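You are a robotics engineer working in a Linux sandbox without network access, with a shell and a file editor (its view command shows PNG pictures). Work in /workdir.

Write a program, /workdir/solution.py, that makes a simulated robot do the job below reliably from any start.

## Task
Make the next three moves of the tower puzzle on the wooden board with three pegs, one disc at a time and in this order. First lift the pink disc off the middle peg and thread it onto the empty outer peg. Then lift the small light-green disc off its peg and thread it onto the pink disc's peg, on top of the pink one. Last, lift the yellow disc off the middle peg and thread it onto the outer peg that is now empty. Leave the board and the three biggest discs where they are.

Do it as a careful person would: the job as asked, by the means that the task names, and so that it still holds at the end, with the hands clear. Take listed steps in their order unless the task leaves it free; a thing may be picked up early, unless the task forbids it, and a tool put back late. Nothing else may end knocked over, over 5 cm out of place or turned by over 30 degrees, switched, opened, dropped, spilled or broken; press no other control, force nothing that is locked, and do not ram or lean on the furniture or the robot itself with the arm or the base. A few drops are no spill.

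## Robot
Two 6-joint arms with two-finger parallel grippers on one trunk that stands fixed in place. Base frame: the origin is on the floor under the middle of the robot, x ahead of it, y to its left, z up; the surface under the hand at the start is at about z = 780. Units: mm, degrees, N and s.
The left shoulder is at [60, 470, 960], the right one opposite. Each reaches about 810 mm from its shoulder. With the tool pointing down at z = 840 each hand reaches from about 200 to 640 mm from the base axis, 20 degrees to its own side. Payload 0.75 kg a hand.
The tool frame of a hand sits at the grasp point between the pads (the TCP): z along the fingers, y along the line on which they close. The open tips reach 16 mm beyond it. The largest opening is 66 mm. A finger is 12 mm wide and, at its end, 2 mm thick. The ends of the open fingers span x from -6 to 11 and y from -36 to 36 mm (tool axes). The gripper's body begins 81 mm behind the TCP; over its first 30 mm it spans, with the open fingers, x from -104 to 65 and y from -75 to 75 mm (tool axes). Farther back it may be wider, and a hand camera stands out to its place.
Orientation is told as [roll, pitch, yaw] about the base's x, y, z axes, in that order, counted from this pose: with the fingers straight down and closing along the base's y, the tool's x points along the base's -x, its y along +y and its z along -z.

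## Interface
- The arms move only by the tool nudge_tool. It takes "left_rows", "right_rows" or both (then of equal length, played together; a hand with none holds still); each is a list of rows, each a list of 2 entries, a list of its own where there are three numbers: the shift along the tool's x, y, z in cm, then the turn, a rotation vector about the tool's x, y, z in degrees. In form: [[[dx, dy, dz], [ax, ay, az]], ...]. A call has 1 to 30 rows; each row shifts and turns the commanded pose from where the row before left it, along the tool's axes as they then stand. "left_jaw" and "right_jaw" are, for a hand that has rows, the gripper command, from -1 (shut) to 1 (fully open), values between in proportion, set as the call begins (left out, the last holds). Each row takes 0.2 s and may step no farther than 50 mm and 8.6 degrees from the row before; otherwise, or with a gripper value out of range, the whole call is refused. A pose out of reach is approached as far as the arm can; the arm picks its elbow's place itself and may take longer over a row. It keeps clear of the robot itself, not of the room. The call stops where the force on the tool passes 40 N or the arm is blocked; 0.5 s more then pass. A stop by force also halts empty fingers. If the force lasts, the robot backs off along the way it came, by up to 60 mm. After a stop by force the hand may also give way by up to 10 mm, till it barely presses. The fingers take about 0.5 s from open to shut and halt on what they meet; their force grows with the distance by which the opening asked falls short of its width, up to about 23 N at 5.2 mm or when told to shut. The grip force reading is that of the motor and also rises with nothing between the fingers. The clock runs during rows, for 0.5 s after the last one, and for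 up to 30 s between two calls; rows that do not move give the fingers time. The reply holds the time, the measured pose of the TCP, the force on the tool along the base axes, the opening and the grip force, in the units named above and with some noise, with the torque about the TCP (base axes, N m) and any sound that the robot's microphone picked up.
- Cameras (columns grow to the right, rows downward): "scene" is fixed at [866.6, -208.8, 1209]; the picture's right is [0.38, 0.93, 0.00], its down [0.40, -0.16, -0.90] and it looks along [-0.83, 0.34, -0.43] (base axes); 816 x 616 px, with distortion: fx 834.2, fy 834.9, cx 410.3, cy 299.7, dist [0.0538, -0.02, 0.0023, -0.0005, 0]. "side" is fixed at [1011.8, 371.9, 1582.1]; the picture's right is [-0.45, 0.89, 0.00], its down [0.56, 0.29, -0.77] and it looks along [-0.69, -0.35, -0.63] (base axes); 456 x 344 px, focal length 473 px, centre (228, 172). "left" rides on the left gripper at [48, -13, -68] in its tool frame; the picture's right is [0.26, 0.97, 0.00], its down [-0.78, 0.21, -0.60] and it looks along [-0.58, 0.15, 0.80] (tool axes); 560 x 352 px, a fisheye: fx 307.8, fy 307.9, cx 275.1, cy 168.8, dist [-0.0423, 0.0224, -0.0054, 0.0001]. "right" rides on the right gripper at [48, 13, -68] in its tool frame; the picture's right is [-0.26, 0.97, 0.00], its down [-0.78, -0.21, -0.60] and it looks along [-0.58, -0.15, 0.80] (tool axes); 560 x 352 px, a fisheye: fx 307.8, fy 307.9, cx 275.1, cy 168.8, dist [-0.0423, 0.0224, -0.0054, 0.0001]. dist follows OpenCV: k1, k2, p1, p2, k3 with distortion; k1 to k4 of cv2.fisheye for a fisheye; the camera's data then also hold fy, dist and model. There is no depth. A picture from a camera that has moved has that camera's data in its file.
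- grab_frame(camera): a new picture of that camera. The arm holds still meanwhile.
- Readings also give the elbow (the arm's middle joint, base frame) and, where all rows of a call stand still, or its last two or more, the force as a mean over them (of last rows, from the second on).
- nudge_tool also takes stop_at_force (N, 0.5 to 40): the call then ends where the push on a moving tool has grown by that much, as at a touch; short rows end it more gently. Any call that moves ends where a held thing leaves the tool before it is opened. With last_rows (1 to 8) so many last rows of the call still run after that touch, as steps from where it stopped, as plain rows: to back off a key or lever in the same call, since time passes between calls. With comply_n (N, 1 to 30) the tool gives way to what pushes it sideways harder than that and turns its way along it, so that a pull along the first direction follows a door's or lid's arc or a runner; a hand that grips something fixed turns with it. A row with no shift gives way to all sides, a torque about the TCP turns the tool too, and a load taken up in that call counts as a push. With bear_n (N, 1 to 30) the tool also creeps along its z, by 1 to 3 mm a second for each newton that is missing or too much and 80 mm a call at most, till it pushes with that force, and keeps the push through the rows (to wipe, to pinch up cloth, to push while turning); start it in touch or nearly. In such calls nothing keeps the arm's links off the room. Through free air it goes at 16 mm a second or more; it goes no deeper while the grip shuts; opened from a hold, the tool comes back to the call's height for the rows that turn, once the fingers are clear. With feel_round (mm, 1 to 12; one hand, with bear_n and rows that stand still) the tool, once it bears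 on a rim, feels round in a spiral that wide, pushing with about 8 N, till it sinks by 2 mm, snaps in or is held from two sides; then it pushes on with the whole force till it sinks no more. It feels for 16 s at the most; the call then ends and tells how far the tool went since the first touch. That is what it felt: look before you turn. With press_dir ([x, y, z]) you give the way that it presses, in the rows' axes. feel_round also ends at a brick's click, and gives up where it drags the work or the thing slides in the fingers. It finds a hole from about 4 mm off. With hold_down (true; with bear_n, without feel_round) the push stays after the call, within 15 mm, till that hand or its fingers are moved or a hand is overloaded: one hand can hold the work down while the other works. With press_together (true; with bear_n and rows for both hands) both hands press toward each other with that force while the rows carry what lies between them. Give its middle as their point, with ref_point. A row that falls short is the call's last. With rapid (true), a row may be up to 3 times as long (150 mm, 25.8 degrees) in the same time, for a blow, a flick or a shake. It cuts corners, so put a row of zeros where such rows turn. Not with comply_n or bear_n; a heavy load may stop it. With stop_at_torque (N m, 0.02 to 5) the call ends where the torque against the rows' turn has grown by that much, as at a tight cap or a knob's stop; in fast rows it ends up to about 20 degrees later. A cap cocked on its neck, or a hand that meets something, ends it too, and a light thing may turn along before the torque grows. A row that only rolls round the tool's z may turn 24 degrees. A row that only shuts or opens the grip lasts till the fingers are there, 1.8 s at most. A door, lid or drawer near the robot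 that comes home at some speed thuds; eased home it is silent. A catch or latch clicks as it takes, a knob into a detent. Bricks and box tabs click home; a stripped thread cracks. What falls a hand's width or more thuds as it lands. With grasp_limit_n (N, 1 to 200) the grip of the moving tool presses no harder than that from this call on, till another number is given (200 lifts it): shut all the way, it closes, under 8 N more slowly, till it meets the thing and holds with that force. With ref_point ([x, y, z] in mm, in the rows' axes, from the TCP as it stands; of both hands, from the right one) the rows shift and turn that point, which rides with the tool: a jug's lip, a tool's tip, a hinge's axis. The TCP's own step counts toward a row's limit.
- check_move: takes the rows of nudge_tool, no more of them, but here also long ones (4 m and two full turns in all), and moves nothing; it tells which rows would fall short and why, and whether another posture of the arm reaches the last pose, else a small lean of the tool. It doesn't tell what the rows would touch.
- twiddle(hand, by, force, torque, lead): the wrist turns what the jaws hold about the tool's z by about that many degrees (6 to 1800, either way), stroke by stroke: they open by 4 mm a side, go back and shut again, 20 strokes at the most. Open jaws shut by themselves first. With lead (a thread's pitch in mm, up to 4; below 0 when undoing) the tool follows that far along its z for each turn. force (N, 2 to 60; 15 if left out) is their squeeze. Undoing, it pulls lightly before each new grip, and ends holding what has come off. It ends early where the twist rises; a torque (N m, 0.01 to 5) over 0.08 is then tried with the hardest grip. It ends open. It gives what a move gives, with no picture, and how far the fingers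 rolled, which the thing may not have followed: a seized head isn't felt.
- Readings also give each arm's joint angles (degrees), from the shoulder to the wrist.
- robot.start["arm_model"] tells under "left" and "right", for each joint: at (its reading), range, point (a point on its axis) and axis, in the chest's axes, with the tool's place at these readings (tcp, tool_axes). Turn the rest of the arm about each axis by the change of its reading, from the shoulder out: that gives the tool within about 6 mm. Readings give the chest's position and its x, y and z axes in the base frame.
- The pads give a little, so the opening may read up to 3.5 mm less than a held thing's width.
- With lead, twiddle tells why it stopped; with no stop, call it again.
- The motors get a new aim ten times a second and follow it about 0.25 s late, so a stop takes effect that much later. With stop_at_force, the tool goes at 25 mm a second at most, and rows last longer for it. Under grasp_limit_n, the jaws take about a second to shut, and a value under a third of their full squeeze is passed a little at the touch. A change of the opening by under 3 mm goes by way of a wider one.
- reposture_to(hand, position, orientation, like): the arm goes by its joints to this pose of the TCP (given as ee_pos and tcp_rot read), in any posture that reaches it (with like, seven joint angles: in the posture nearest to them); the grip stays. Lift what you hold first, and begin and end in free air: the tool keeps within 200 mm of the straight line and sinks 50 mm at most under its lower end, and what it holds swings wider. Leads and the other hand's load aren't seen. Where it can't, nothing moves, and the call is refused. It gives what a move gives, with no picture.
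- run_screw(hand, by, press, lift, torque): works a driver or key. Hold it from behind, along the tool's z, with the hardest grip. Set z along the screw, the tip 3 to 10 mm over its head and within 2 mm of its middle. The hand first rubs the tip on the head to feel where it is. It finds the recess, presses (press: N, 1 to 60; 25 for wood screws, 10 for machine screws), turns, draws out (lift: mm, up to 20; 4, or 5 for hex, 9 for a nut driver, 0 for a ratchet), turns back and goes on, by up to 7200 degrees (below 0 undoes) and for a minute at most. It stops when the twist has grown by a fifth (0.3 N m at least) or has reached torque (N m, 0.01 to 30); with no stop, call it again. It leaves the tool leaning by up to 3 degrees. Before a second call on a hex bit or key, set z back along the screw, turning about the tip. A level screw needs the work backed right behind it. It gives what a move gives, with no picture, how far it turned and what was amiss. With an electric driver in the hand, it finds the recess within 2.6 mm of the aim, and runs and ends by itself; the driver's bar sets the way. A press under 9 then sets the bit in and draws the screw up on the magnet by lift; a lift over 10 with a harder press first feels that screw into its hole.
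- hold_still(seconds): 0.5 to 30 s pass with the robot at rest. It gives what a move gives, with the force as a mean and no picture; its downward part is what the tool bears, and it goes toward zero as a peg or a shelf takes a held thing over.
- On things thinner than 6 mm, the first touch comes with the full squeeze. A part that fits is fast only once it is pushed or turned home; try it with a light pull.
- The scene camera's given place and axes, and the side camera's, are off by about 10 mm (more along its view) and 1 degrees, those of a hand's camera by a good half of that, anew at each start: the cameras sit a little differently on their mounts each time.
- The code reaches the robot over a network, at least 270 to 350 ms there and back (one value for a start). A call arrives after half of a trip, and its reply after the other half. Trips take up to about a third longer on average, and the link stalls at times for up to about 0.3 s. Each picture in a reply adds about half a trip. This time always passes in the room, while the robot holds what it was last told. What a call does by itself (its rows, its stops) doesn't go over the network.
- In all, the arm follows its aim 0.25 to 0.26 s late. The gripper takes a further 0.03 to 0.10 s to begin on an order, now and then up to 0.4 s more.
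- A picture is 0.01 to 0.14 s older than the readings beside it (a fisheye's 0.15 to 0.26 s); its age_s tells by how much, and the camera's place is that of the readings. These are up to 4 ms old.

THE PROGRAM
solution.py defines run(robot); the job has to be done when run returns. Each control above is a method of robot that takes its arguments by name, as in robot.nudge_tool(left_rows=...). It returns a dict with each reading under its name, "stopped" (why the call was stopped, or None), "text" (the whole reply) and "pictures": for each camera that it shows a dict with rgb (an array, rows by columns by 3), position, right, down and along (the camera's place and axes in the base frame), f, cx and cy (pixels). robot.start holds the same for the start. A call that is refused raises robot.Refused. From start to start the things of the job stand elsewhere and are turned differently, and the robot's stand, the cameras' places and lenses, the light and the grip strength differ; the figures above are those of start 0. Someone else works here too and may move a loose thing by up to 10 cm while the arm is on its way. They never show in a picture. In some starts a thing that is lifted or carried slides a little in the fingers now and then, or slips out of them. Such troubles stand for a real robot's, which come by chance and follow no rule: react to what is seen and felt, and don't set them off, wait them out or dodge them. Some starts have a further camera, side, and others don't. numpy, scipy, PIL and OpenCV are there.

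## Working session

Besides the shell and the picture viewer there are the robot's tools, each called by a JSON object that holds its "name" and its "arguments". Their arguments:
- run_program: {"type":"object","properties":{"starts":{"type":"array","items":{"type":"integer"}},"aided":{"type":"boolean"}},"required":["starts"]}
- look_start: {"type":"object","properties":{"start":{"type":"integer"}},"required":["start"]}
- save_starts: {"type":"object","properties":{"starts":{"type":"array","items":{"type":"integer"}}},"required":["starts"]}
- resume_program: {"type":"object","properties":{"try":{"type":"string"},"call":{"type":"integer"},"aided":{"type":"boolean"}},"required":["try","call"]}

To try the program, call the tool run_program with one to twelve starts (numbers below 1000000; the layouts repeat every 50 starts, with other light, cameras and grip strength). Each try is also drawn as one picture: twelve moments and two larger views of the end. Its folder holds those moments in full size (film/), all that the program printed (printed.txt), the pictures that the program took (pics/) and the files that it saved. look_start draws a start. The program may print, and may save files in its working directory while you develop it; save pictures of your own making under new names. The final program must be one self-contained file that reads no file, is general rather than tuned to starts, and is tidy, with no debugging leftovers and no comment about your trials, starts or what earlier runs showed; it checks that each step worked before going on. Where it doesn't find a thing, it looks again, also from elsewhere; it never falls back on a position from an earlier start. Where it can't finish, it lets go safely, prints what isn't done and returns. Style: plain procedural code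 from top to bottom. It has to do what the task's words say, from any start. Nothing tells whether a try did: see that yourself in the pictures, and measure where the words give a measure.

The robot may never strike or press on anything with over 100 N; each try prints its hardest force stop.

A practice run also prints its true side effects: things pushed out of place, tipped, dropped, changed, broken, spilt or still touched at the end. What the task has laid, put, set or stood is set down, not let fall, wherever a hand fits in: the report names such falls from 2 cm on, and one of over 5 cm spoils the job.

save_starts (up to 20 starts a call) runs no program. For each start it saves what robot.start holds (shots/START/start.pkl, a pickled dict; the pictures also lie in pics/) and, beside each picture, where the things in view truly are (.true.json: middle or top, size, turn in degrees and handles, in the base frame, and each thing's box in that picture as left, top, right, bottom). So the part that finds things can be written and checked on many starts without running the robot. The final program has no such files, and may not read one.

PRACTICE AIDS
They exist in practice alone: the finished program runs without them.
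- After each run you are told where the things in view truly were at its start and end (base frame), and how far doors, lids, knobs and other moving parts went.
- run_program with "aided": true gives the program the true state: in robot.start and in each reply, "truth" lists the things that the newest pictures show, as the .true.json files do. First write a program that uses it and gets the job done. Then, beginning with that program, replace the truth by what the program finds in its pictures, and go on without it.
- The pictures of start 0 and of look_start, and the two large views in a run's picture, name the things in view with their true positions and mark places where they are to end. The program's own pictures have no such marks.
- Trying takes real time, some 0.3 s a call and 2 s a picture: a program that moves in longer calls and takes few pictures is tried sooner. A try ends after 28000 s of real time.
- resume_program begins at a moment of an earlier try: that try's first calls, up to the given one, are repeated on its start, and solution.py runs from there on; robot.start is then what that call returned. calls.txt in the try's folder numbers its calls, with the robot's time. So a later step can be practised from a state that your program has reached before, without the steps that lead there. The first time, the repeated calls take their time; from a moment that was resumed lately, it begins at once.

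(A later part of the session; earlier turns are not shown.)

View /workdir/runs/005_start0/film.png

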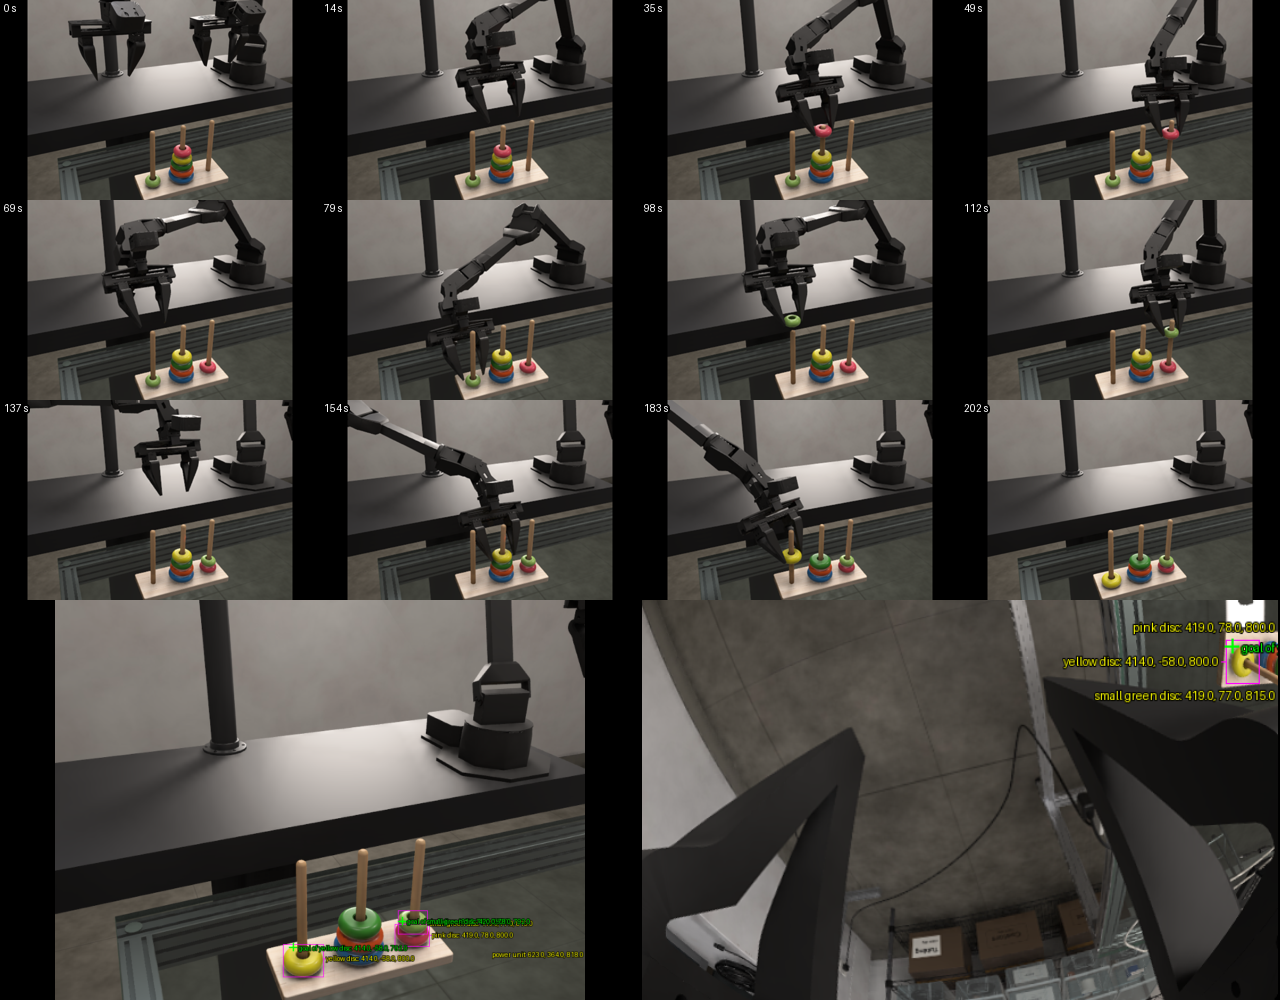

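```bash
cd /workdir && ls -la . parts runs && cat parts/a_head.py parts/b_geom.py
```

```text
.:
total 144
drwxr-xr-x  8 agent agent  4096 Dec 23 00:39 .
drwxr-xr-x 22 root  root   4096 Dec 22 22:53 ..
-rw-r--r--  1 agent agent   153 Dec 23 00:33 build.py
drwxr-xr-x  2 agent agent  4096 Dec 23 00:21 dbg
-rw-r--r--  1 agent agent  1656 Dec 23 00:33 dev.py
-rw-r--r--  1 agent agent  3678 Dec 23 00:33 fing.py
-rw-r--r--  1 agent agent  1452 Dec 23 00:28 kin.py
-rw-r--r--  1 agent agent  1682 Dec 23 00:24 lib.py
-rw-r--r--  1 agent agent   596 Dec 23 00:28 mont.py
-rw-r--r--  1 agent agent 16733 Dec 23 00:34 mounts.pkl
drwxr-xr-x  2 agent agent  4096 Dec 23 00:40 parts
drwxr-xr-x  2 agent agent  4096 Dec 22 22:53 pics
-rw-r--r--  1 agent agent   850 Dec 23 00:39 plantest.py
drwxr-xr-x  4 agent agent  4096 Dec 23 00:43 runs
-rw-r--r--  1 agent agent   549 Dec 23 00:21 sheet.py
drwxr-xr-x 52 agent agent  4096 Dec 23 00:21 shots
-rw-r--r--  1 agent agent 49827 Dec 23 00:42 solution.py
drwxr-xr-x  3 agent agent  4096 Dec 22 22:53 start0
-rw-r--r--  1 agent agent   725 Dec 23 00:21 summ.py

parts:
total 68
drwxr-xr-x 2 agent agent  4096 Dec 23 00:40 .
drwxr-xr-x 8 agent agent  4096 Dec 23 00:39 ..
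-rw-r--r-- 1 agent agent  2517 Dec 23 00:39 a_head.py
-rw-r--r-- 1 agent agent  2507 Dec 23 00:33 b_geom.py
-rw-r--r-- 1 agent agent 21480 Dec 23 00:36 c_vision.py
-rw-r--r-- 1 agent agent 13481 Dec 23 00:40 d_arm.py
-rw-r--r-- 1 agent agent  7428 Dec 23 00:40 e_job.py
-rw-r--r-- 1 agent agent  2414 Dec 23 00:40 z_dev.py

runs:
total 16
drwxr-xr-x 4 agent agent 4096 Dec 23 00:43 .
drwxr-xr-x 8 agent agent 4096 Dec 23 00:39 ..
drwxr-xr-x 4 agent agent 4096 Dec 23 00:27 004_start0
drwxr-xr-x 4 agent agent 4096 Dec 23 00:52 005_start0
"""Three moves of the tower puzzle, guided by the camera on the working hand.

The pegs are longer than the fingers, so the hand works leaning. A model of the puzzle is fitted
to the outlines in each picture; that tells where the fingers and the held disc are in relation
to the pegs, whatever the arm's own readings say. Units are mm and degrees.
"""
import cv2
import numpy as np
from scipy.spatial.transform import Rotation

# The puzzle. Its frame has the origin at the foot of the middle peg, z up and y along the row of
# pegs; the pegs are numbered -1, 0 and 1 along y, and the light-green disc begins on peg -1.
PEG_GAP, PEG_RADIUS, PEG_HEIGHT, PEG_ROUND = 68.0, 5.5, 133.0, 4.5
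BOARD_HALF, BOARD_THICK, BOARD_CORNER = (39.5, 100.5), 12.0, 3.0
DISC_THICK, DISC_ROUND = 15.3, 7.6
DISC_RADIUS = {"blue": 29.0, "orange": 27.0, "green": 24.5, "yellow": 22.0, "pink": 20.0, "light-green": 17.5}
TABLE_Z = 780.0
OVER_PEGS = PEG_HEIGHT + 22.0

# Colours: middle and half width of the hue, least and greatest saturation.
COLOURS = {"blue": (208, 20, 0.42, 1.1), "orange": (15, 10, 0.62, 1.1), "green": (122, 22, 0.42, 1.1),
           "yellow": (57, 11, 0.50, 1.1), "pink": (346, 14, 0.40, 1.1), "light-green": (87, 15, 0.36, 0.80),
           "peg": (28, 13, 0.27, 0.64), "board": (25, 28, 0.05, 0.32)}

# The hand, in its tool frame. A finger's corners and edges count y outward from its pad.
FINGER = np.array([[-1.1, 0, 16], [8.85, 0, 16], [-1.1, 1.7, 16], [8.85, 1.7, 16],
                   [-23.5, 5.9, -50], [22.4, 5.9, -50], [-23.5, 29.9, -50], [22.4, 29.9, -50]])
FINGER_EDGES = ((0, 1, 0.15, 0.85, 8), (0, 4, 0.03, 1.0, 30), (3, 7, 0.03, 0.7, 24))
HAND_BOXES = (((-25, 37), (-75, 75), (-111, -81)), ((35, 65), (-28, 28), (-105, -75)),
              ((-25, 25), (-30, 30), (-220, -111)), ((-104, -90), (-23, 23), (-135, -95)),
              ((-90, -75), (-23, 23), (-135, -101)), ((-75, -25), (-23, 23), (-135, -109)))
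GRIP_POINT = np.array([4.8, 0.0, 10.8])
FULL_OPENING = 66.0
TOOL_DOWN = np.diag([-1.0, 1.0, -1.0])
UP = np.array([0.0, 0.0, 1.0])

# The arm. A joint comes to rest beside its command: by about PLAY_MIDDLE, less or plus PLAY_HALF
# after a forward or a backward move (degrees; both are corrected from the readings as it goes).
JOINTS = [0, 1, 3, 4, 5, 6]
PLAY_MIDDLE = np.array([0.0, 0.7, -0.2, -0.15, 0.3, 0.1])
PLAY_HALF = np.array([0.15, 1.2, 0.57, 0.22, 0.21, 0.2])
UPPER_ARM, FOREARM, WRIST_LENGTH, WRIST_REACH = 306.0, 300.0, 200.0, 597.0
PLATFORM_FRONT, PLATFORM_TOP = 172.0, 834.0


# ---------------------------------------------------------------- poses and cameras

def turn(vector):
    """Rotation matrix of a rotation vector in radians."""
    return cv2.Rodrigues(np.asarray(vector, float))[0]


def turn_of(matrix):
    """Rotation vector, in radians, of a rotation matrix."""
    return Rotation.from_matrix(matrix).as_rotvec()


def pose(rotation, position):
    result = np.eye(4)
    result[:3, :3], result[:3, 3] = rotation, position
    return result


def inverse(frame):
    return pose(frame[:3, :3].T, -frame[:3, :3].T @ frame[:3, 3])


def apply(frame, points):
    return np.asarray(points, float) @ frame[:3, :3].T + frame[:3, 3]


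def nudged(six):
    """The small motion made of a shift (mm) and a rotation vector (radians)."""
    return pose(turn(six[3:6]), six[:3])


def six_of(frame):
    return np.r_[frame[:3, 3], turn_of(frame[:3, :3])]


def unit(vectors):
    return vectors / (np.linalg.norm(vectors, axis=-1, keepdims=True) + 1e-12)


def camera_pose(picture):
    """The camera's stated pose in the base frame (x right, y down, z along the view)."""
    u, _, v = np.linalg.svd(np.array([picture["right"], picture["down"], picture["along"]], float).T)
    return pose(u @ v, picture["position"])


def project(picture, points):
    """Pixels of points that are given in the camera's frame."""
    k = picture.get("dist", np.zeros(5))
    x, y, z = points[..., 0], points[..., 1], points[..., 2]
    if picture.get("model") == "fisheye":
        r = np.hypot(x, y) + 1e-9
        t = np.minimum(np.arctan2(r, z), 1.5)
        t2 = t * t
        scale = t * (1 + t2 * (k[0] + t2 * (k[1] + t2 * (k[2] + t2 * k[3])))) / r
        a, b = x * scale, y * scale
    else:
        z = np.maximum(z, 0.8 * np.hypot(x, y) + 1e-9)
        x, y = x / z, y / z
        r2 = x * x + y * y
        scale = 1 + r2 * (k[0] + r2 * (k[1] + r2 * k[4]))
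        a = x * scale + 2 * k[2] * x * y + k[3] * (r2 + 2 * x * x)
        b = y * scale + k[2] * (r2 + 2 * y * y) + 2 * k[3] * x * y
    return np.stack([picture["f"] * a + picture["cx"], picture.get("fy", picture["f"]) * b + picture["cy"]], -1)


def pixel_ray(picture, pixel):
    """Unit direction, in the camera's frame, that a pixel looks along."""
    slope = np.zeros(2)
    for _ in range(25):
        miss = (np.asarray(pixel) - project(picture, np.r_[slope, 1.0])) / picture["f"]
        slope += miss * (1 + 0.5 * slope @ slope if picture.get("model") == "fisheye" else 1)
    return unit(np.r_[slope, 1.0])
```

```bash
cd /workdir && cat parts/c_vision.py
```

```text
# ---------------------------------------------------------------- the puzzle's outlines

def rounded_cylinder(radius, rounding, low, high, round_below=True):
    """Points on an upright cylinder whose rims are rounded."""
    arc = np.radians(np.linspace(0, 90, 8))
    rho, rise = radius - rounding * (1 - np.cos(arc)), rounding * (1 - np.sin(arc))
    rho, z = (np.r_[rho, rho], np.r_[high - rise, low + rise]) if round_below else (np.r_[rho, radius], np.r_[high - rise, low])
    around = np.linspace(0, 2 * np.pi, 56 if radius > 10 else 24, endpoint=False)[:, None]
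    return np.stack([rho * np.cos(around), rho * np.sin(around), z + 0 * around], -1).reshape(-1, 3)


def peg_foot(peg):
    return np.array([0.0, PEG_GAP * peg, 0.0])


def resting_pose(peg, level):
    return pose(np.eye(3), peg_foot(peg) + UP * DISC_THICK * (level + 0.5))


def puzzle_parts(discs, eye):
    """The puzzle as convex parts, in the order in which they hide each other as seen from eye.

    discs maps a disc's name to its pose in the puzzle's frame. A peg is cut where discs ring it.
    """
    corner = rounded_cylinder(BOARD_CORNER, 1.0, -BOARD_THICK, 0.0)
    corner[:, :2] += np.sign(corner[:, :2] + 1e-9) * (np.array(BOARD_HALF) - BOARD_CORNER)
    parts = [{"name": "board", "points": corner, "order": (-1e9, 0)}]
    for name, frame in discs.items():
        centre = frame[:3, 3]
        peg = int(np.clip(round(centre[1] / PEG_GAP), -1, 1))
        column = peg_foot(peg) if np.linalg.norm((centre - peg_foot(peg))[:2]) < 6 else centre
        points = apply(frame, rounded_cylinder(DISC_RADIUS[name], DISC_ROUND, -DISC_THICK / 2, DISC_THICK / 2))
        parts.append({"name": name, "points": points,
                      "order": (-np.linalg.norm((column - eye)[:2]), -abs(centre[2] - eye[2]))})
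    for peg in (-1, 0, 1):
        foot = peg_foot(peg)
        rings = sorted(f[2, 3] for f in discs.values() if np.linalg.norm((f[:3, 3] - foot)[:2]) < 6)
        lows = [0.0] + [z + DISC_THICK / 2 for z in rings]
        highs = [min(z - DISC_THICK / 2, PEG_HEIGHT) for z in rings] + [PEG_HEIGHT]
        for low, high in zip(lows, highs):
            if high - low > 5:
                free_top = high >= PEG_HEIGHT
                points = foot + rounded_cylinder(PEG_RADIUS, PEG_ROUND if free_top else 0.01, low, high, False)
                parts.append({"name": "peg", "points": points, "peg": peg,
                              "span": (low + 2, high + (1 if free_top else -2)),
                              "order": (-np.linalg.norm((foot - eye)[:2]), -abs(np.clip(eye[2], low, high) - eye[2]))})
    return sorted(parts, key=lambda part: part["order"])


def finger_corners(opening, side):
    return (FINGER + [0, opening / 2, 0]) * [1, side, 1]


def outline(points, spacing):
    """Points round the outline of a convex part (camera frame), spacing radians apart as seen."""
    rays = unit(points)
    ahead = unit(rays.mean(0))
    for _ in range(50):
        if (rays @ ahead).min() > 0.05:
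            break
        ahead = unit(ahead + 0.1 * rays[np.argmin(rays @ ahead)])
    across = unit(np.cross([0.3, 0.9, 0.1], ahead))
    flat = rays @ np.array([across, np.cross(ahead, across)]).T / np.maximum(rays @ ahead, 0.02)[:, None]
    hull = cv2.convexHull((1000 * flat).astype(np.float32), returnPoints=False)[:, 0]
    hull = np.r_[hull, hull[0]]
    way = np.r_[0, np.cumsum(np.linalg.norm(np.diff(rays[hull], axis=0), axis=1))]
    marks = np.linspace(0, way[-1], max(12, int(way[-1] / spacing)), endpoint=False)
    return np.stack([np.interp(marks, way, points[hull, axis]) for axis in range(3)], -1)


def pixel_normals(pixels):
    """Outward normals of a closed outline."""
    along = np.roll(pixels, -1, 0) - np.roll(pixels, 1, 0)
    area = np.sum(pixels[:, 0] * along[:, 1] - pixels[:, 1] * along[:, 0])
    return unit(along[:, ::-1] * [1, -1]) * np.sign(area)


def fill(canvas, pixels, value):
    cv2.fillPoly(canvas, [np.round(pixels * 8).astype(np.int32)], value, shift=3)


def lookup(image, pixels):
    """Nearest-pixel values; pixels beyond the border take the border's value."""
    return image[np.clip(np.round(pixels[..., 1]).astype(int), 0, image.shape[0] - 1),
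                 np.clip(np.round(pixels[..., 0]).astype(int), 0, image.shape[1] - 1)]


def in_picture(picture, pixels, margin):
    height, width = picture["rgb"].shape[:2]
    return ((pixels[..., 0] > margin) & (pixels[..., 0] < width - 1 - margin)
            & (pixels[..., 1] > margin) & (pixels[..., 1] < height - 1 - margin))


def visible_outlines(picture, view, discs, spacing=4.0):
    """Samples of the outlines that the camera should see; view is the puzzle's pose in its frame."""
    parts = puzzle_parts(discs, inverse(view)[:3, 3])
    labels = np.full(picture["rgb"].shape[:2], -1, np.int16)
    for index, part in enumerate(parts):
        part["rim"] = outline(apply(view, part["points"]), spacing / picture["f"])
        part["pixels"] = project(picture, part["rim"])
        fill(labels, part["pixels"], index)
    names = np.array([part["name"] for part in parts] + ["none"])
    found = []
    for index, part in enumerate(parts):
        rim, pixels = part["rim"], part["pixels"]
        normals = pixel_normals(pixels)
        behind = lookup(labels, pixels + 3 * normals)
        keep = (in_picture(picture, pixels, 4) & (lookup(labels, pixels - 2.5 * normals) == index)
                & (behind < index) & (names[behind] != part["name"]) & (rim[:, 2] > 10))
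        if "span" in part:
            z = apply(inverse(view), rim)[:, 2]
            keep &= (z > part["span"][0]) & (z < part["span"][1])
        if "fingers" in picture:
            between = np.abs(apply(picture["mount"], rim)[:, 1]) < picture["opening"] / 2 - 1
            keep &= between | ~lookup(picture["fingers"], pixels)
        count = int(keep.sum())
        found.append((rim[keep], pixels[keep], normals[keep], np.full(count, list(COLOURS).index(part["name"])),
                      np.full(count, part.get("peg", 9))))
    return dict(zip(("points", "pixels", "normals", "colours", "pegs"), map(np.concatenate, zip(*found))))


# ---------------------------------------------------------------- fitting the model to a picture

def prepare(picture, mount=None, opening=0.0, margin=5):
    """Adds maps of the puzzle's colours and, for a hand's camera, the area that the fingers cover."""
    picture = dict(picture)
    picture["smooth"] = cv2.GaussianBlur(picture["rgb"].astype(np.float32), (0, 0), 0.7)
    hue, saturation, value = cv2.split(cv2.cvtColor(picture["smooth"] / 255, cv2.COLOR_RGB2HSV))
    maps = []
    for name, (middle, half, least, most) in COLOURS.items():
        off = np.abs((hue - middle + 180) % 360 - 180)
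        darkest = 0.36 if name == "board" else 0.12
        maps.append(np.clip((half - off) / 6 + 0.5, 0, 1) * np.clip((saturation - least) / 0.08 + 0.5, 0, 1)
                    * np.clip((most - saturation) / 0.08 + 0.5, 0, 1) * np.clip((value - darkest) / 0.08 + 0.5, 0, 1))
    picture["maps"] = np.array(maps, np.float32)
    if mount is not None:
        covered = np.zeros(hue.shape, np.uint8)
        for side in (-1, 1):
            fill(covered, project(picture, outline(apply(inverse(mount), finger_corners(opening, side)), 0.02)), 1)
        kernel = cv2.getStructuringElement(cv2.MORPH_ELLIPSE, (2 * margin + 1,) * 2)
        picture.update(mount=mount, opening=opening, fingers=cv2.dilate(covered, kernel) > 0)
    return picture


def profiles(image, pixels, normals, offsets):
    """Image values along each normal, averaged over a short stretch of the outline."""
    total = 0
    for aside in (-1.2, 0.0, 1.2):
        grid = (pixels + aside * normals[:, ::-1] * [1, -1])[:, None] + offsets[:, None] * normals[:, None]
        grid = grid.astype(np.float32)
        total = total + cv2.remap(image, grid[..., 0], grid[..., 1], cv2.INTER_LINEAR, borderMode=cv2.BORDER_REPLICATE)
    return total / 3


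def peak_offsets(strength, score, offsets):
    """Per row: the place, refined between samples, of the peak of strength that scores best."""
    rows = np.arange(len(score))
    peaks = np.zeros(score.shape, bool)
    peaks[:, 1:-1] = (strength[:, 1:-1] >= strength[:, :-2]) & (strength[:, 1:-1] > strength[:, 2:])
    best = np.clip(np.argmax(score * peaks, 1), 1, len(offsets) - 2)
    before, at, after = (strength[rows, best + step] for step in (-1, 0, 1))
    shift = np.clip(0.5 * (before - after) / np.minimum(before - 2 * at + after, -1e-6), -1, 1)
    return offsets[best] + shift * (offsets[1] - offsets[0]), (score * peaks)[rows, best]


def find_edges(picture, samples, reach):
    """How far out along its normal each sample's edge lies, and how clear that edge is (0 to 1)."""
    offsets = np.arange(-reach - 4, reach + 4.01, 0.5)
    pixels, normals = samples["pixels"], samples["normals"]
    colour = profiles(picture["smooth"], pixels, normals, offsets)
    belongs = np.zeros(colour.shape[:2], np.float32)
    for index in np.unique(samples["colours"]):
        own = samples["colours"] == index
        belongs[own] = profiles(picture["maps"][index], pixels[own], normals[own], offsets)
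    change = colour[:, 9:-7] - colour[:, 7:-9]
    grey = change.mean(-1, keepdims=True)
    strength = np.sqrt(np.sum((change - grey) ** 2, -1) * 4 + grey[..., 0] ** 2)
    sums = np.cumsum(belongs, 1)
    inside, outside = (sums[:, 6:-10] - sums[:, :-16]) / 6, (sums[:, 16:] - sums[:, 10:-6]) / 6
    offsets = offsets[8:-8]
    score = np.clip(inside - outside, 0, 1) * strength / (strength + 6) * (1 - 0.3 * (offsets / reach) ** 2)
    return peak_offsets(strength, score, offsets)


def pixel_slopes(picture, samples):
    """Pixels that each sample moves along its normal per mm of shift in the camera's frame."""
    points = samples["points"]
    moved = project(picture, points[:, None] + 0.05 * np.eye(3)) - project(picture, points)[:, None]
    return np.einsum("nij,nj->ni", moved, samples["normals"]) / 0.05


def robust_step(slopes, misses, weights, prior_weight, prior_miss, scale):
    """Least-squares step with a prior, in which samples that miss by much more than scale don't count."""
    step = np.zeros(slopes.shape[1])
    for width in (3 * scale, 2 * scale, scale, scale):
        weighted = slopes.T * (weights / (1 + ((misses - slopes @ step) / width) ** 2) ** 2)
        information = weighted @ slopes + prior_weight
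        step = np.linalg.solve(information, weighted @ misses + prior_weight @ prior_miss)
    return step, information


def fit_puzzle(picture, view, discs, spread, loose, held=None, reaches=(10, 6, 4, 3, 3)):
    """Refines the puzzle's pose in the camera's frame and the poses of the discs.

    spread gives how far off view may be (mm, degrees). loose gives for each disc how far off it
    may be (mm sideways, mm in height, degrees of tilt). The held disc stays with the camera.
    """
    first_view, first_discs, discs = view, dict(discs), dict(discs)
    sigma = [spread[0]] * 3 + [np.radians(spread[1])] * 3
    for name in discs:
        sideways, height, tilt = loose.get(name, (1.0, 0.05, 0.05))
        sigma += [sideways, sideways, height, np.radians(tilt), np.radians(tilt)]
    prior_weight = np.diag(1 / np.square(sigma))
    for reach in reaches:
        samples = visible_outlines(picture, view, discs)
        if len(samples["points"]) < 20:
            return None
        misses, clear = find_edges(picture, samples, reach)
        along = pixel_slopes(picture, samples)
        slopes = np.zeros((len(misses), len(sigma)))
        slopes[:, :6] = np.c_[along, np.cross(samples["points"], along)]
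        prior_miss = [six_of(first_view @ inverse(view))]
        for index, name in enumerate(discs):
            own = samples["colours"] == list(COLOURS).index(name)
            if name == held:
                slopes[own, :6] = 0
            push = along[own] @ view[:3, :3]
            arm = apply(inverse(view), samples["points"][own]) - discs[name][:3, 3]
            slopes[own, 6 + 5 * index:11 + 5 * index] = np.c_[push, np.cross(arm, push)[:, :2]]
            prior_miss.append(np.r_[first_discs[name][:3, 3] - discs[name][:3, 3],
                                    np.cross(discs[name][:3, 2], first_discs[name][:3, 2])[:2]])
        weights = np.clip(clear - 0.15, 0, 0.6) * np.where(samples["colours"] == len(COLOURS) - 1, 0.5, 1.0)
        step, information = robust_step(slopes, misses, weights, prior_weight, np.concatenate(prior_miss),
                                        max(1.0, reach / 3))
        for index, name in enumerate(discs):
            part = step[6 + 5 * index:11 + 5 * index]
            discs[name] = pose(turn(np.r_[part[3:], 0]) @ discs[name][:3, :3], discs[name][:3, 3] + part[:3])
        if held:
            stay = inverse(nudged(step) @ view) @ view
            discs[held], first_discs[held] = stay @ discs[held], stay @ first_discs[held]
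        view = nudged(step) @ view
    samples["misses"] = misses - slopes @ step
    samples["good"] = (clear > 0.25) & (np.abs(samples["misses"]) < 1.5)
    return {"view": view, "discs": discs, "samples": samples, "covariance": np.linalg.inv(information)}


def share_seen(fit, *names):
    """The share of the named parts' outlines that was found, and the number of samples found."""
    own = np.isin(fit["samples"]["colours"], [list(COLOURS).index(name) for name in names])
    found = int(fit["samples"]["good"][own].sum())
    return found / max(int(own.sum()), 1), found


def agreement(picture, samples, frames, depth):
    """For each candidate motion of the samples: how well the colours inside and outside match."""
    rays = unit(samples["points"])
    outward = np.c_[samples["normals"], np.zeros(len(rays))]
    outward = unit(outward - rays * np.sum(outward * rays, 1, keepdims=True)) * depth
    height, width = picture["rgb"].shape[:2]
    values = []
    for points in (samples["points"] - outward, samples["points"] + outward):
        pixels = project(picture, np.einsum("fij,nj->fni", frames[:, :3, :3], points) + frames[:, None, :3, 3])
        rows, columns = np.clip(pixels[..., 1] + 0.5, 0, height - 1), np.clip(pixels[..., 0] + 0.5, 0, width - 1)
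        values.append(picture["maps"][samples["colours"], rows.astype(int), columns.astype(int)]
                      * in_picture(picture, pixels, 0))
    return (values[0] * (1 - 0.6 * values[1])) @ np.where(samples["colours"] == len(COLOURS) - 1, 0.4, 1.0)


def search_view(picture, view, discs, shift, swing, rounds=8):
    """A view near the given one (shift in mm, swing in degrees) whose colours match best."""
    random = np.random.default_rng(0)
    sigma = np.r_[shift, shift, 2 * shift, np.radians([swing] * 3)]
    for _ in range(rounds):
        samples = visible_outlines(picture, view, discs, 8.0)
        if len(samples["points"]) < 10:
            break
        middle = samples["points"].mean(0)
        across = unit(np.cross([0, 1, 0], middle))
        about = pose(np.array([across, np.cross(unit(middle), across), unit(middle)]).T, middle)
        trials = np.vstack([np.zeros(6), random.normal(size=(250, 6)) * sigma])
        frames = np.tile(np.eye(4), (len(trials), 1, 1))
        frames[:, :3, :3], frames[:, :3, 3] = Rotation.from_rotvec(trials[:, 3:]).as_matrix(), trials[:, :3]
        best = trials[np.argsort(-agreement(picture, samples, about @ frames @ inverse(about), 3.0))[:12]]
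        view = about @ nudged(best.mean(0)) @ inverse(about) @ view
        sigma = 0.45 * sigma + 0.55 * best.std(0)
    return view


# ---------------------------------------------------------------- finding the puzzle and the fingers

def colour_blobs(picture, name, most=3):
    """Middle pixels and areas of the largest patches of a colour."""
    mask = (picture["maps"][list(COLOURS).index(name)] > 0.5).astype(np.uint8)
    _, _, stats, middles = cv2.connectedComponentsWithStats(cv2.morphologyEx(mask, cv2.MORPH_OPEN, np.ones((2, 2))))
    areas = stats[1:, cv2.CC_STAT_AREA]
    return [(middles[1 + index], areas[index]) for index in np.argsort(-areas)[:most] if areas[index] >= 12]


def find_puzzle(picture, camera, discs):
    """Searches the whole picture for the puzzle; camera is the camera's rough pose in the base frame."""
    blobs = {name: colour_blobs(picture, name, 4) for name in ("blue", "orange", "green")}
    seeds = []
    for name, others in (("orange", ("blue", "green")), ("blue", ("orange", "green")), ("green", ("orange", "blue"))):
        for pixel, area in blobs[name]:
            near = sum(any(np.linalg.norm(pixel - other) < 2 * np.sqrt(area) + 8 for other, _ in blobs[kind])
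                       for kind in others)
            if near and all(np.linalg.norm(pixel - seed[1]) > 3 * np.sqrt(area) for seed in seeds):
                seeds.append((name, pixel))
    guesses = []
    for name, pixel in seeds[:3]:
        ray = camera[:3, :3] @ pixel_ray(picture, pixel)
        drop = TABLE_Z + BOARD_THICK + discs[name][2, 3] - camera[2, 3]
        middle = camera[:3, 3] + ray * drop / min(ray[2], -0.08)
        about = pose(np.eye(3), apply(inverse(camera), middle))
        frames = np.array([about @ nudged(np.r_[about[:3, 3] * farther, unit(about[:3, 3]) * np.radians(roll)])
                           @ inverse(about) for farther in np.linspace(-0.24, 0.24, 9) for roll in (-5, 0, 5)])
        for yaw in np.radians(np.arange(0, 360, 12)):
            view = inverse(camera) @ pose(turn(UP * yaw), middle - UP * discs[name][2, 3])
            samples = visible_outlines(picture, view, discs, 6.0)
            if len(samples["points"]) >= 10:
                scores = agreement(picture, samples, frames, 4.0)
                guesses.append((scores.max() / np.sqrt(len(samples["points"])), frames[np.argmax(scores)] @ view))
    best = None
    for _, view in sorted(guesses, key=lambda guess: -guess[0])[:5]:
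        fit = fit_puzzle(picture, search_view(picture, view, discs, 5.0, 4.0, 6), discs, (20, 5), {})
        if fit and (best is None or fit["samples"]["good"].sum() > best["samples"]["good"].sum()):
            best = fit
    return best


def finger_edges(picture, mount, opening):
    """Samples of the fingers' straight edges as the hand's camera sees them."""
    points, ahead = [], []
    for side in (-1, 1):
        corners = apply(inverse(mount), finger_corners(opening, side))
        for start, end, first, last, count in FINGER_EDGES:
            way = np.linspace(first, last, count)[:, None]
            points.append(corners[start] + way * (corners[end] - corners[start]))
            ahead.append(points[-1] + 0.01 * (corners[end] - corners[start]))
    points = np.vstack(points)
    pixels = project(picture, points)
    return {"points": points, "pixels": pixels,
            "normals": unit(project(picture, np.vstack(ahead)) - pixels)[:, ::-1] * [1, -1]}


def measure_mount(shots, stated):
    """The camera's true pose in the tool frame, from the fingers in shots of (picture, opening).

    Also gives the share of the fingers' edges that was found in at least one of them.
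    """
    logs = [cv2.GaussianBlur(np.log(p["rgb"].mean(2).astype(np.float32) + 8), (0, 0), 1.0) for p, _ in shots]
    soft = [cv2.GaussianBlur(image, (0, 0), 1.5) for image in logs]
    slopes = [np.dstack([cv2.Sobel(s, cv2.CV_32F, 1, 0), cv2.Sobel(s, cv2.CV_32F, 0, 1)]) / 8 for s in soft]
    mount = stated
    for extent, pitch in ((15.0, 1.5), (2.0, 0.5)):
        steps = np.arange(-extent, extent + 0.01, pitch)
        shifts = np.stack(np.meshgrid(steps, steps, steps), -1).reshape(-1, 3)
        score = 0
        for (picture, opening), slope in zip(shots, slopes):
            edges = finger_edges(picture, mount, opening)
            pixels = project(picture, edges["points"] + shifts[:, None])
            rise = lookup(slope, pixels)
            across = np.abs(np.sum(rise * edges["normals"], -1))
            along = np.abs(np.sum(rise * edges["normals"][:, ::-1] * [1, -1], -1))
            strength = np.clip(across - 2 * along, 0, None)
            score = score + strength / (strength + 0.015) * in_picture(picture, pixels, 2)
        per_finger = score.reshape(len(shifts), 2, -1).sum(2)
        mount = mount @ pose(np.eye(3), -shifts[np.argmax(per_finger.prod(1))])
    prior_weight = np.diag(1 / np.square([6.0] * 3 + [np.radians(0.5)] * 3))
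    for reach in (5, 4, 3, 2, 2):
        offsets = np.arange(-reach - 1, reach + 1.01, 0.5)
        rows = []
        for (picture, opening), image in zip(shots, logs):
            edges = finger_edges(picture, mount, opening)
            values = profiles(image, edges["pixels"], edges["normals"], offsets)
            strength = np.abs(values[:, 2:] - values[:, :-2])
            score = strength / (strength + 0.03) * (1 - 0.5 * (offsets[1:-1] / reach) ** 2)
            misses, clear = peak_offsets(strength, score, offsets[1:-1])
            along = pixel_slopes(picture, edges)
            rows.append((np.c_[along, np.cross(edges["points"], along)], misses,
                         clear * in_picture(picture, edges["pixels"], 4)))
        jacobian, misses, clear = map(np.concatenate, zip(*rows))
        step, _ = robust_step(jacobian, misses, clear / len(shots), prior_weight,
                              six_of(inverse(stated) @ mount), max(1.0, reach / 2.5))
        mount = mount @ inverse(nudged(step))
    return mount, np.mean(((np.abs(misses) < 1) & (clear > 0.4)).reshape(len(shots), -1).any(0))
```

```bash
cd /workdir && cat parts/d_arm.py
```

```text
# ---------------------------------------------------------------- the arms

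def read_pose(reply, hand):
    """The tool's pose as the motors tell it."""
    rotation = Rotation.from_euler("xyz", reply[hand + "_tcp_rot"], degrees=True).as_matrix()
    return pose(rotation @ TOOL_DOWN, reply[hand + "_ee_pos"])


def new_arm(start, hand):
    """All that is kept about an arm: its model, its last readings and what it has been told."""
    model = start["arm_model"][hand]
    chest = pose(np.array(start["chest axes"], float).T, start["chest position"])
    u, _, v = np.linalg.svd(chest[:3, :3] @ np.array(model["tool_axes"], float).T)
    arm = {"hand": hand, "side": 1 if hand == "left" else -1,
           "at": np.array(model["at"])[JOINTS], "range": np.array(model["range"])[JOINTS],
           "points": apply(chest, np.array(model["point"])[JOINTS]),
           "axes": unit(np.array(model["axis"])[JOINTS] @ chest[:3, :3].T),
           "tool": pose(u @ v, apply(chest, model["tcp"])),
           "play": np.stack([PLAY_MIDDLE, PLAY_HALF], 1),
           "play_doubt": np.array([np.diag([0.6, 0.3 * half]) ** 2 for half in PLAY_HALF]),
           "shift_error": np.zeros(3), "turn_error": np.eye(3), "mount": None, "shots": []}
    take_readings(arm, start)
    arm["command"] = arm["joints"].copy()
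    return arm


def forward(arm, joints):
    """The tool's pose at these joint angles, and its motion per degree of each joint."""
    frame, axes, points = np.eye(4), [], []
    for axis, point, angle in zip(arm["axes"], arm["points"], np.radians(joints - arm["at"])):
        axes.append(frame[:3, :3] @ axis)
        points.append(apply(frame, point))
        rotation = turn(axis * angle)
        frame = frame @ pose(rotation, point - rotation @ point)
    tool = frame @ arm["tool"]
    return tool, np.radians(np.hstack([np.cross(axes, tool[:3, 3] - np.array(points)), axes]).T)


def pose_miss(goal, tool):
    return np.r_[goal[:3, 3] - tool[:3, 3], turn_of(goal[:3, :3] @ tool[:3, :3].T)]


def solve_joints(arm, goal, joints):
    """Joint angles near the given ones that come closest to goal, and the miss in mm."""
    weights = np.array([1, 1, 1, 100, 100, 100.0])
    least, most = arm["range"][:, 0] + 2.5, arm["range"][:, 1] - 2.5
    least[2] = max(least[2], 22.0)
    for _ in range(40):
        tool, slopes = forward(arm, joints)
        miss, slopes = pose_miss(goal, tool) * weights, slopes * weights[:, None]
        if np.abs(miss).max() < 0.01:
            break
        step = np.linalg.solve(slopes.T @ slopes + 0.003 * np.eye(6), slopes.T @ miss)
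        pinned = (joints + step < least) & (joints <= least) | (joints + step > most) & (joints >= most)
        slopes[:, pinned] = 0
        step = np.linalg.solve(slopes.T @ slopes + 0.003 * np.eye(6), slopes.T @ miss)
        joints = np.clip(joints + step * min(1, 15 / (np.abs(step).max() + 1e-9)), least, most)
    return joints, np.linalg.norm(miss)


def take_readings(arm, reply):
    """Notes a reply's readings; the tool's pose makes the coarsely told joint angles finer."""
    joints = np.array(reply[arm["hand"] + "_joint angles"], float)[JOINTS]
    tool, slopes = forward(arm, joints)
    weights = np.array([1 / 0.12] * 3 + [1 / np.radians(0.06)] * 3)
    slopes = slopes * weights[:, None]
    miss = pose_miss(read_pose(reply, arm["hand"]), tool) * weights
    arm["joints"] = joints + np.linalg.solve(slopes.T @ slopes + np.eye(6) / 0.04 ** 2, slopes.T @ miss)
    arm["read"] = forward(arm, arm["joints"])[0]
    arm["opening"] = float(reply[arm["hand"] + "_grip_width"])


def true_pose(arm):
    """Where the tool truly is: the reading, put right by what the last picture showed."""
    return pose(arm["turn_error"] @ arm["read"][:3, :3], arm["read"][:3, 3] + arm["shift_error"])


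def as_read(arm, goal):
    return pose(arm["turn_error"].T @ goal[:3, :3], goal[:3, 3] - arm["shift_error"])


def learn_play(arm, ways, travel):
    """Corrects each joint's dead band from where it came to rest after moving forward or backward."""
    for joint, way in enumerate(ways):
        doubt = arm["play_doubt"][joint] + np.diag([0.4, 0.1]) ** 2 * PLAY_HALF[joint] * (0.02 + travel / 400)
        if way:
            slope = np.array([1.0, -way])
            gain = doubt @ slope / (slope @ doubt @ slope + (0.03 + 0.08 * PLAY_HALF[joint]) ** 2)
            arm["play"][joint] += gain * (arm["joints"][joint] - arm["command"][joint] - slope @ arm["play"][joint])
            doubt = doubt - np.outer(gain, slope @ doubt)
        arm["play_doubt"][joint] = doubt
    arm["play"][:, 1] = np.clip(arm["play"][:, 1], 0.2 * PLAY_HALF, 2.5 * PLAY_HALF)


def rows_between(arm, commands):
    """Rows for nudge_tool that lead through these joint commands."""
    rows = []
    for first, second in zip(commands, commands[1:]):
        step = six_of(inverse(forward(arm, first)[0]) @ forward(arm, second)[0])
        count = int(max(np.linalg.norm(step[:3]) / 42, np.degrees(np.linalg.norm(step[3:])) / 7.5)) + 1
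        frames = [forward(arm, first + (second - first) * part / count)[0] for part in range(count + 1)]
        for before, after in zip(frames, frames[1:]):
            step = six_of(inverse(before) @ after)
            rows.append([(step[:3] / 10).tolist(), np.degrees(step[3:]).tolist()])
    return rows


def move(robot, arm, goal, step=30.0):
    """Moves the tool in a straight line to a true pose, step mm a row. Gives why it was stopped, if so.

    Each joint's command leads it by its dead band, taken up in a row of its own before the joint
    has to start, so that the tool keeps to the line.
    """
    begin, goal = arm["read"], as_read(arm, goal)
    way = pose_miss(goal, begin)
    count = int(max(np.linalg.norm(way[:3]) / step, np.degrees(np.linalg.norm(way[3:])) / 6)) + 1
    joints, commands = arm["joints"], [arm["command"]]
    ways, runs = np.zeros(6), np.zeros(6)
    for part in np.arange(1, count + 1) / count:
        after = solve_joints(arm, pose(turn(way[3:] * part) @ begin[:3, :3], begin[:3, 3] + way[:3] * part), joints)[0]
        middle, half = arm["play"].T
        change = np.where(np.abs(after - joints) > 0.015, after - joints, 0)
        lead = np.where(change != 0, np.sign(change) * half, np.clip(commands[-1] - joints + middle, -0.8 * half, 0.8 * half))
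        if np.any(np.abs(joints - middle + lead - commands[-1]) > 0.5 * half) and (step < 25 or len(commands) == 1):
            commands.append(joints - middle + lead)
        runs = np.where(np.sign(change) == ways, runs, 0) + np.abs(change)
        ways, joints = np.sign(change), joints + change
        commands.append(joints - middle + lead)
    rows = rows_between(arm, commands) + [[[0, 0, 0], [0, 0, 0]]]
    for first in range(0, len(rows), 30):
        reply = robot.nudge_tool(**{arm["hand"] + "_rows": rows[first:first + 30]})
        take_readings(arm, reply)
        if reply["stopped"]:
            arm["command"] = arm["joints"] - arm["play"][:, 0]
            arm["play_doubt"][:, 0, 0] += 0.6 ** 2
            return reply["stopped"]
    arm["command"] = commands[-1]
    learn_play(arm, ways * (runs > 0.1 + 0.1 * PLAY_HALF), np.linalg.norm(way[:3]))
    return None


def set_opening(robot, arm, opening, **options):
    """Opens or shuts the fingers while the arm stands still."""
    jaw = float(np.clip(2 * opening / FULL_OPENING - 1, -1, 1))
    reply = robot.nudge_tool(**{arm["hand"] + "_rows": [[[0, 0, 0], [0, 0, 0]]] * 3, arm["hand"] + "_jaw": jaw}, **options)
    take_readings(arm, reply)
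    return reply


# ---------------------------------------------------------------- how to hold the hand

def leaning(lean, heading):
    """The tool's rotation with the fingers lean degrees from straight down, toward heading."""
    return turn(UP * np.radians(heading)) @ turn([0, -np.radians(lean), 0]) @ TOOL_DOWN


def holding(rotation, centre, point=GRIP_POINT):
    """The tool pose that puts a point of the tool frame at centre."""
    return pose(rotation, centre - rotation @ point)


def hand_points(opening):
    """Points on the hand's body and on the fingers (above their tips), in the tool frame."""
    body = []
    for box in HAND_BOXES:
        grid = np.stack(np.meshgrid(*[np.linspace(a, b, int((b - a) / 9) + 2) for a, b in box]), -1).reshape(-1, 3)
        body.append(grid[np.any((grid == np.array(box)[:, 0]) | (grid == np.array(box)[:, 1]), 1)])
    fingers = []
    for side in (-1, 1):
        corners = finger_corners(opening, side)
        fingers += [corners[:4] + part * (corners[4:] - corners[:4]) for part in np.linspace(0, 1, 9)]
        fingers += [(corners[4:] + corners[[5, 7, 4, 6]]) / 2, corners[4:] - [0, 0, 10], corners[4:] - [0, 0, 25]]
    return np.vstack(body), np.vstack(fingers)


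def column_distance(points, foot, radius, top, rounding):
    aside = np.hypot(points[..., 0] - foot[0], points[..., 1] - foot[1]) - radius + rounding
    above = points[..., 2] - top + rounding
    return np.hypot(np.maximum(aside, 0), np.maximum(above, 0)) + np.minimum(np.maximum(aside, above), 0) - rounding


def clearances(board, columns, centre, rotations, opening):
    """For each rotation: the least gap that the hand keeps when its grip point is at centre or above it.

    columns are upright obstacles as (foot, radius, height of the top, rounding) in the base frame.
    """
    body, fingers = (np.einsum("rij,nj->rni", rotations, points - GRIP_POINT) + centre for points in hand_points(opening))
    both = np.concatenate([body, fingers], 1)
    ahead, above = both[..., 0] - PLATFORM_FRONT, both[..., 2] - PLATFORM_TOP
    gaps = [np.hypot(np.maximum(ahead, 0), np.maximum(above, 0)) + np.minimum(np.maximum(ahead, above), 0) - 4,
            body[..., 2] - board[2, 3] + BOARD_THICK - 4]
    for column in columns:
        own = np.linalg.norm((column[0] - centre)[:2]) < 10
        gaps.append(column_distance(body if own else both, *column))
    return np.min([gap.min(1) for gap in gaps], 0)


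def heading_costs(arm, board, columns, centre, lean, headings, opening):
    """How bad each heading is for working at centre and straight above it, up to over the pegs."""
    rotations = np.array([leaning(lean, heading) for heading in headings])
    gaps = clearances(board, columns, centre, rotations, opening)
    fingers = rotations[:, :, 2] @ arm["turn_error"]
    reach, bend = np.zeros(len(headings)), np.full(len(headings), 90.0)
    for height in (centre[2], board[2, 3] + OVER_PEGS):
        wrists = (np.r_[centre[:2], height] - rotations @ GRIP_POINT - arm["shift_error"]
                  - WRIST_LENGTH * fingers - arm["points"][1])
        span = np.linalg.norm(wrists, axis=1)
        slope = np.arcsin(wrists[:, 2] / span) - np.arccos(np.clip((FOREARM ** 2 + span ** 2 - UPPER_ARM ** 2)
                                                                   / (2 * FOREARM * span), -1, 1))
        forearms = np.c_[unit(wrists[:, :2]) * np.cos(slope)[:, None], np.sin(slope)]
        reach = np.maximum(reach, span)
        bend = np.minimum(bend, np.degrees(np.arccos(np.clip(np.sum(forearms * fingers, 1), -1, 1))))
    costs = (np.clip(14 - gaps, 0, None) ** 2 / 8 + np.clip(reach - 565, 0, None) ** 2 / 100
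             + np.clip(35 - bend, 0, None) ** 2 / 40 + (headings / 30) ** 2 + ((lean - 42) / 7) ** 2)
    return np.where((gaps < 1) | (reach > WRIST_REACH) | (bend < 16), np.inf, costs), gaps, reach


def joints_allow(arm, rotation, centre):
    """Whether the joints' ranges allow this hold."""
    goal = as_read(arm, holding(rotation, centre))
    aim = goal[:3, 3] - WRIST_LENGTH * goal[:3, 2] - arm["points"][1]
    swing = np.degrees(np.arctan2(-arm["side"] * aim[1], aim[0]))
    heading = np.degrees(np.arctan2(rotation[1, 2], rotation[0, 2]))
    joints, miss = solve_joints(arm, goal, np.array([swing, 25.0, 70.0, 0.0, 85.0, swing + arm["side"] * heading]))
    return miss < 0.5 and joints[4] > 0 and abs(joints[3]) < 130


def plan_holds(arm, board, columns, centres, opening):
    """One lean, and a heading for each centre, that suit the arm best: (cost, lean, headings) or None."""
    headings = -arm["side"] * np.arange(-115.0, 176.0, 5.0)
    best = None
    for lean in (40, 35, 45, 30, 50, 55):
        chosen, total = [], 0
        for centre in centres:
            costs = heading_costs(arm, board, columns, centre, lean, headings, opening)[0]
            if chosen:
                costs[np.abs(headings - chosen[0]) > 150] = np.inf
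            top = np.r_[centre[:2], board[2, 3] + OVER_PEGS]
            for index in np.argsort(costs)[:6]:
                rotation = leaning(lean, headings[index])
                if np.isfinite(costs[index]) and joints_allow(arm, rotation, centre) and joints_allow(arm, rotation, top):
                    chosen.append(headings[index])
                    total += costs[index]
                    break
        if len(chosen) == len(centres) and (best is None or total < best[0]):
            best = (total, lean, chosen)
        if best and best[0] < 1:
            break
    return best


def puzzle_columns(board, discs):
    """The pegs and the discs as upright obstacles in the base frame."""
    columns = [(apply(board, peg_foot(peg)), PEG_RADIUS, board[2, 3] + PEG_HEIGHT, PEG_ROUND) for peg in (-1, 0, 1)]
    for name, frame in discs.items():
        centre = apply(board, frame[:3, 3])
        columns.append((centre, DISC_RADIUS[name], centre[2] + DISC_THICK / 2, DISC_ROUND))
    return columns
```

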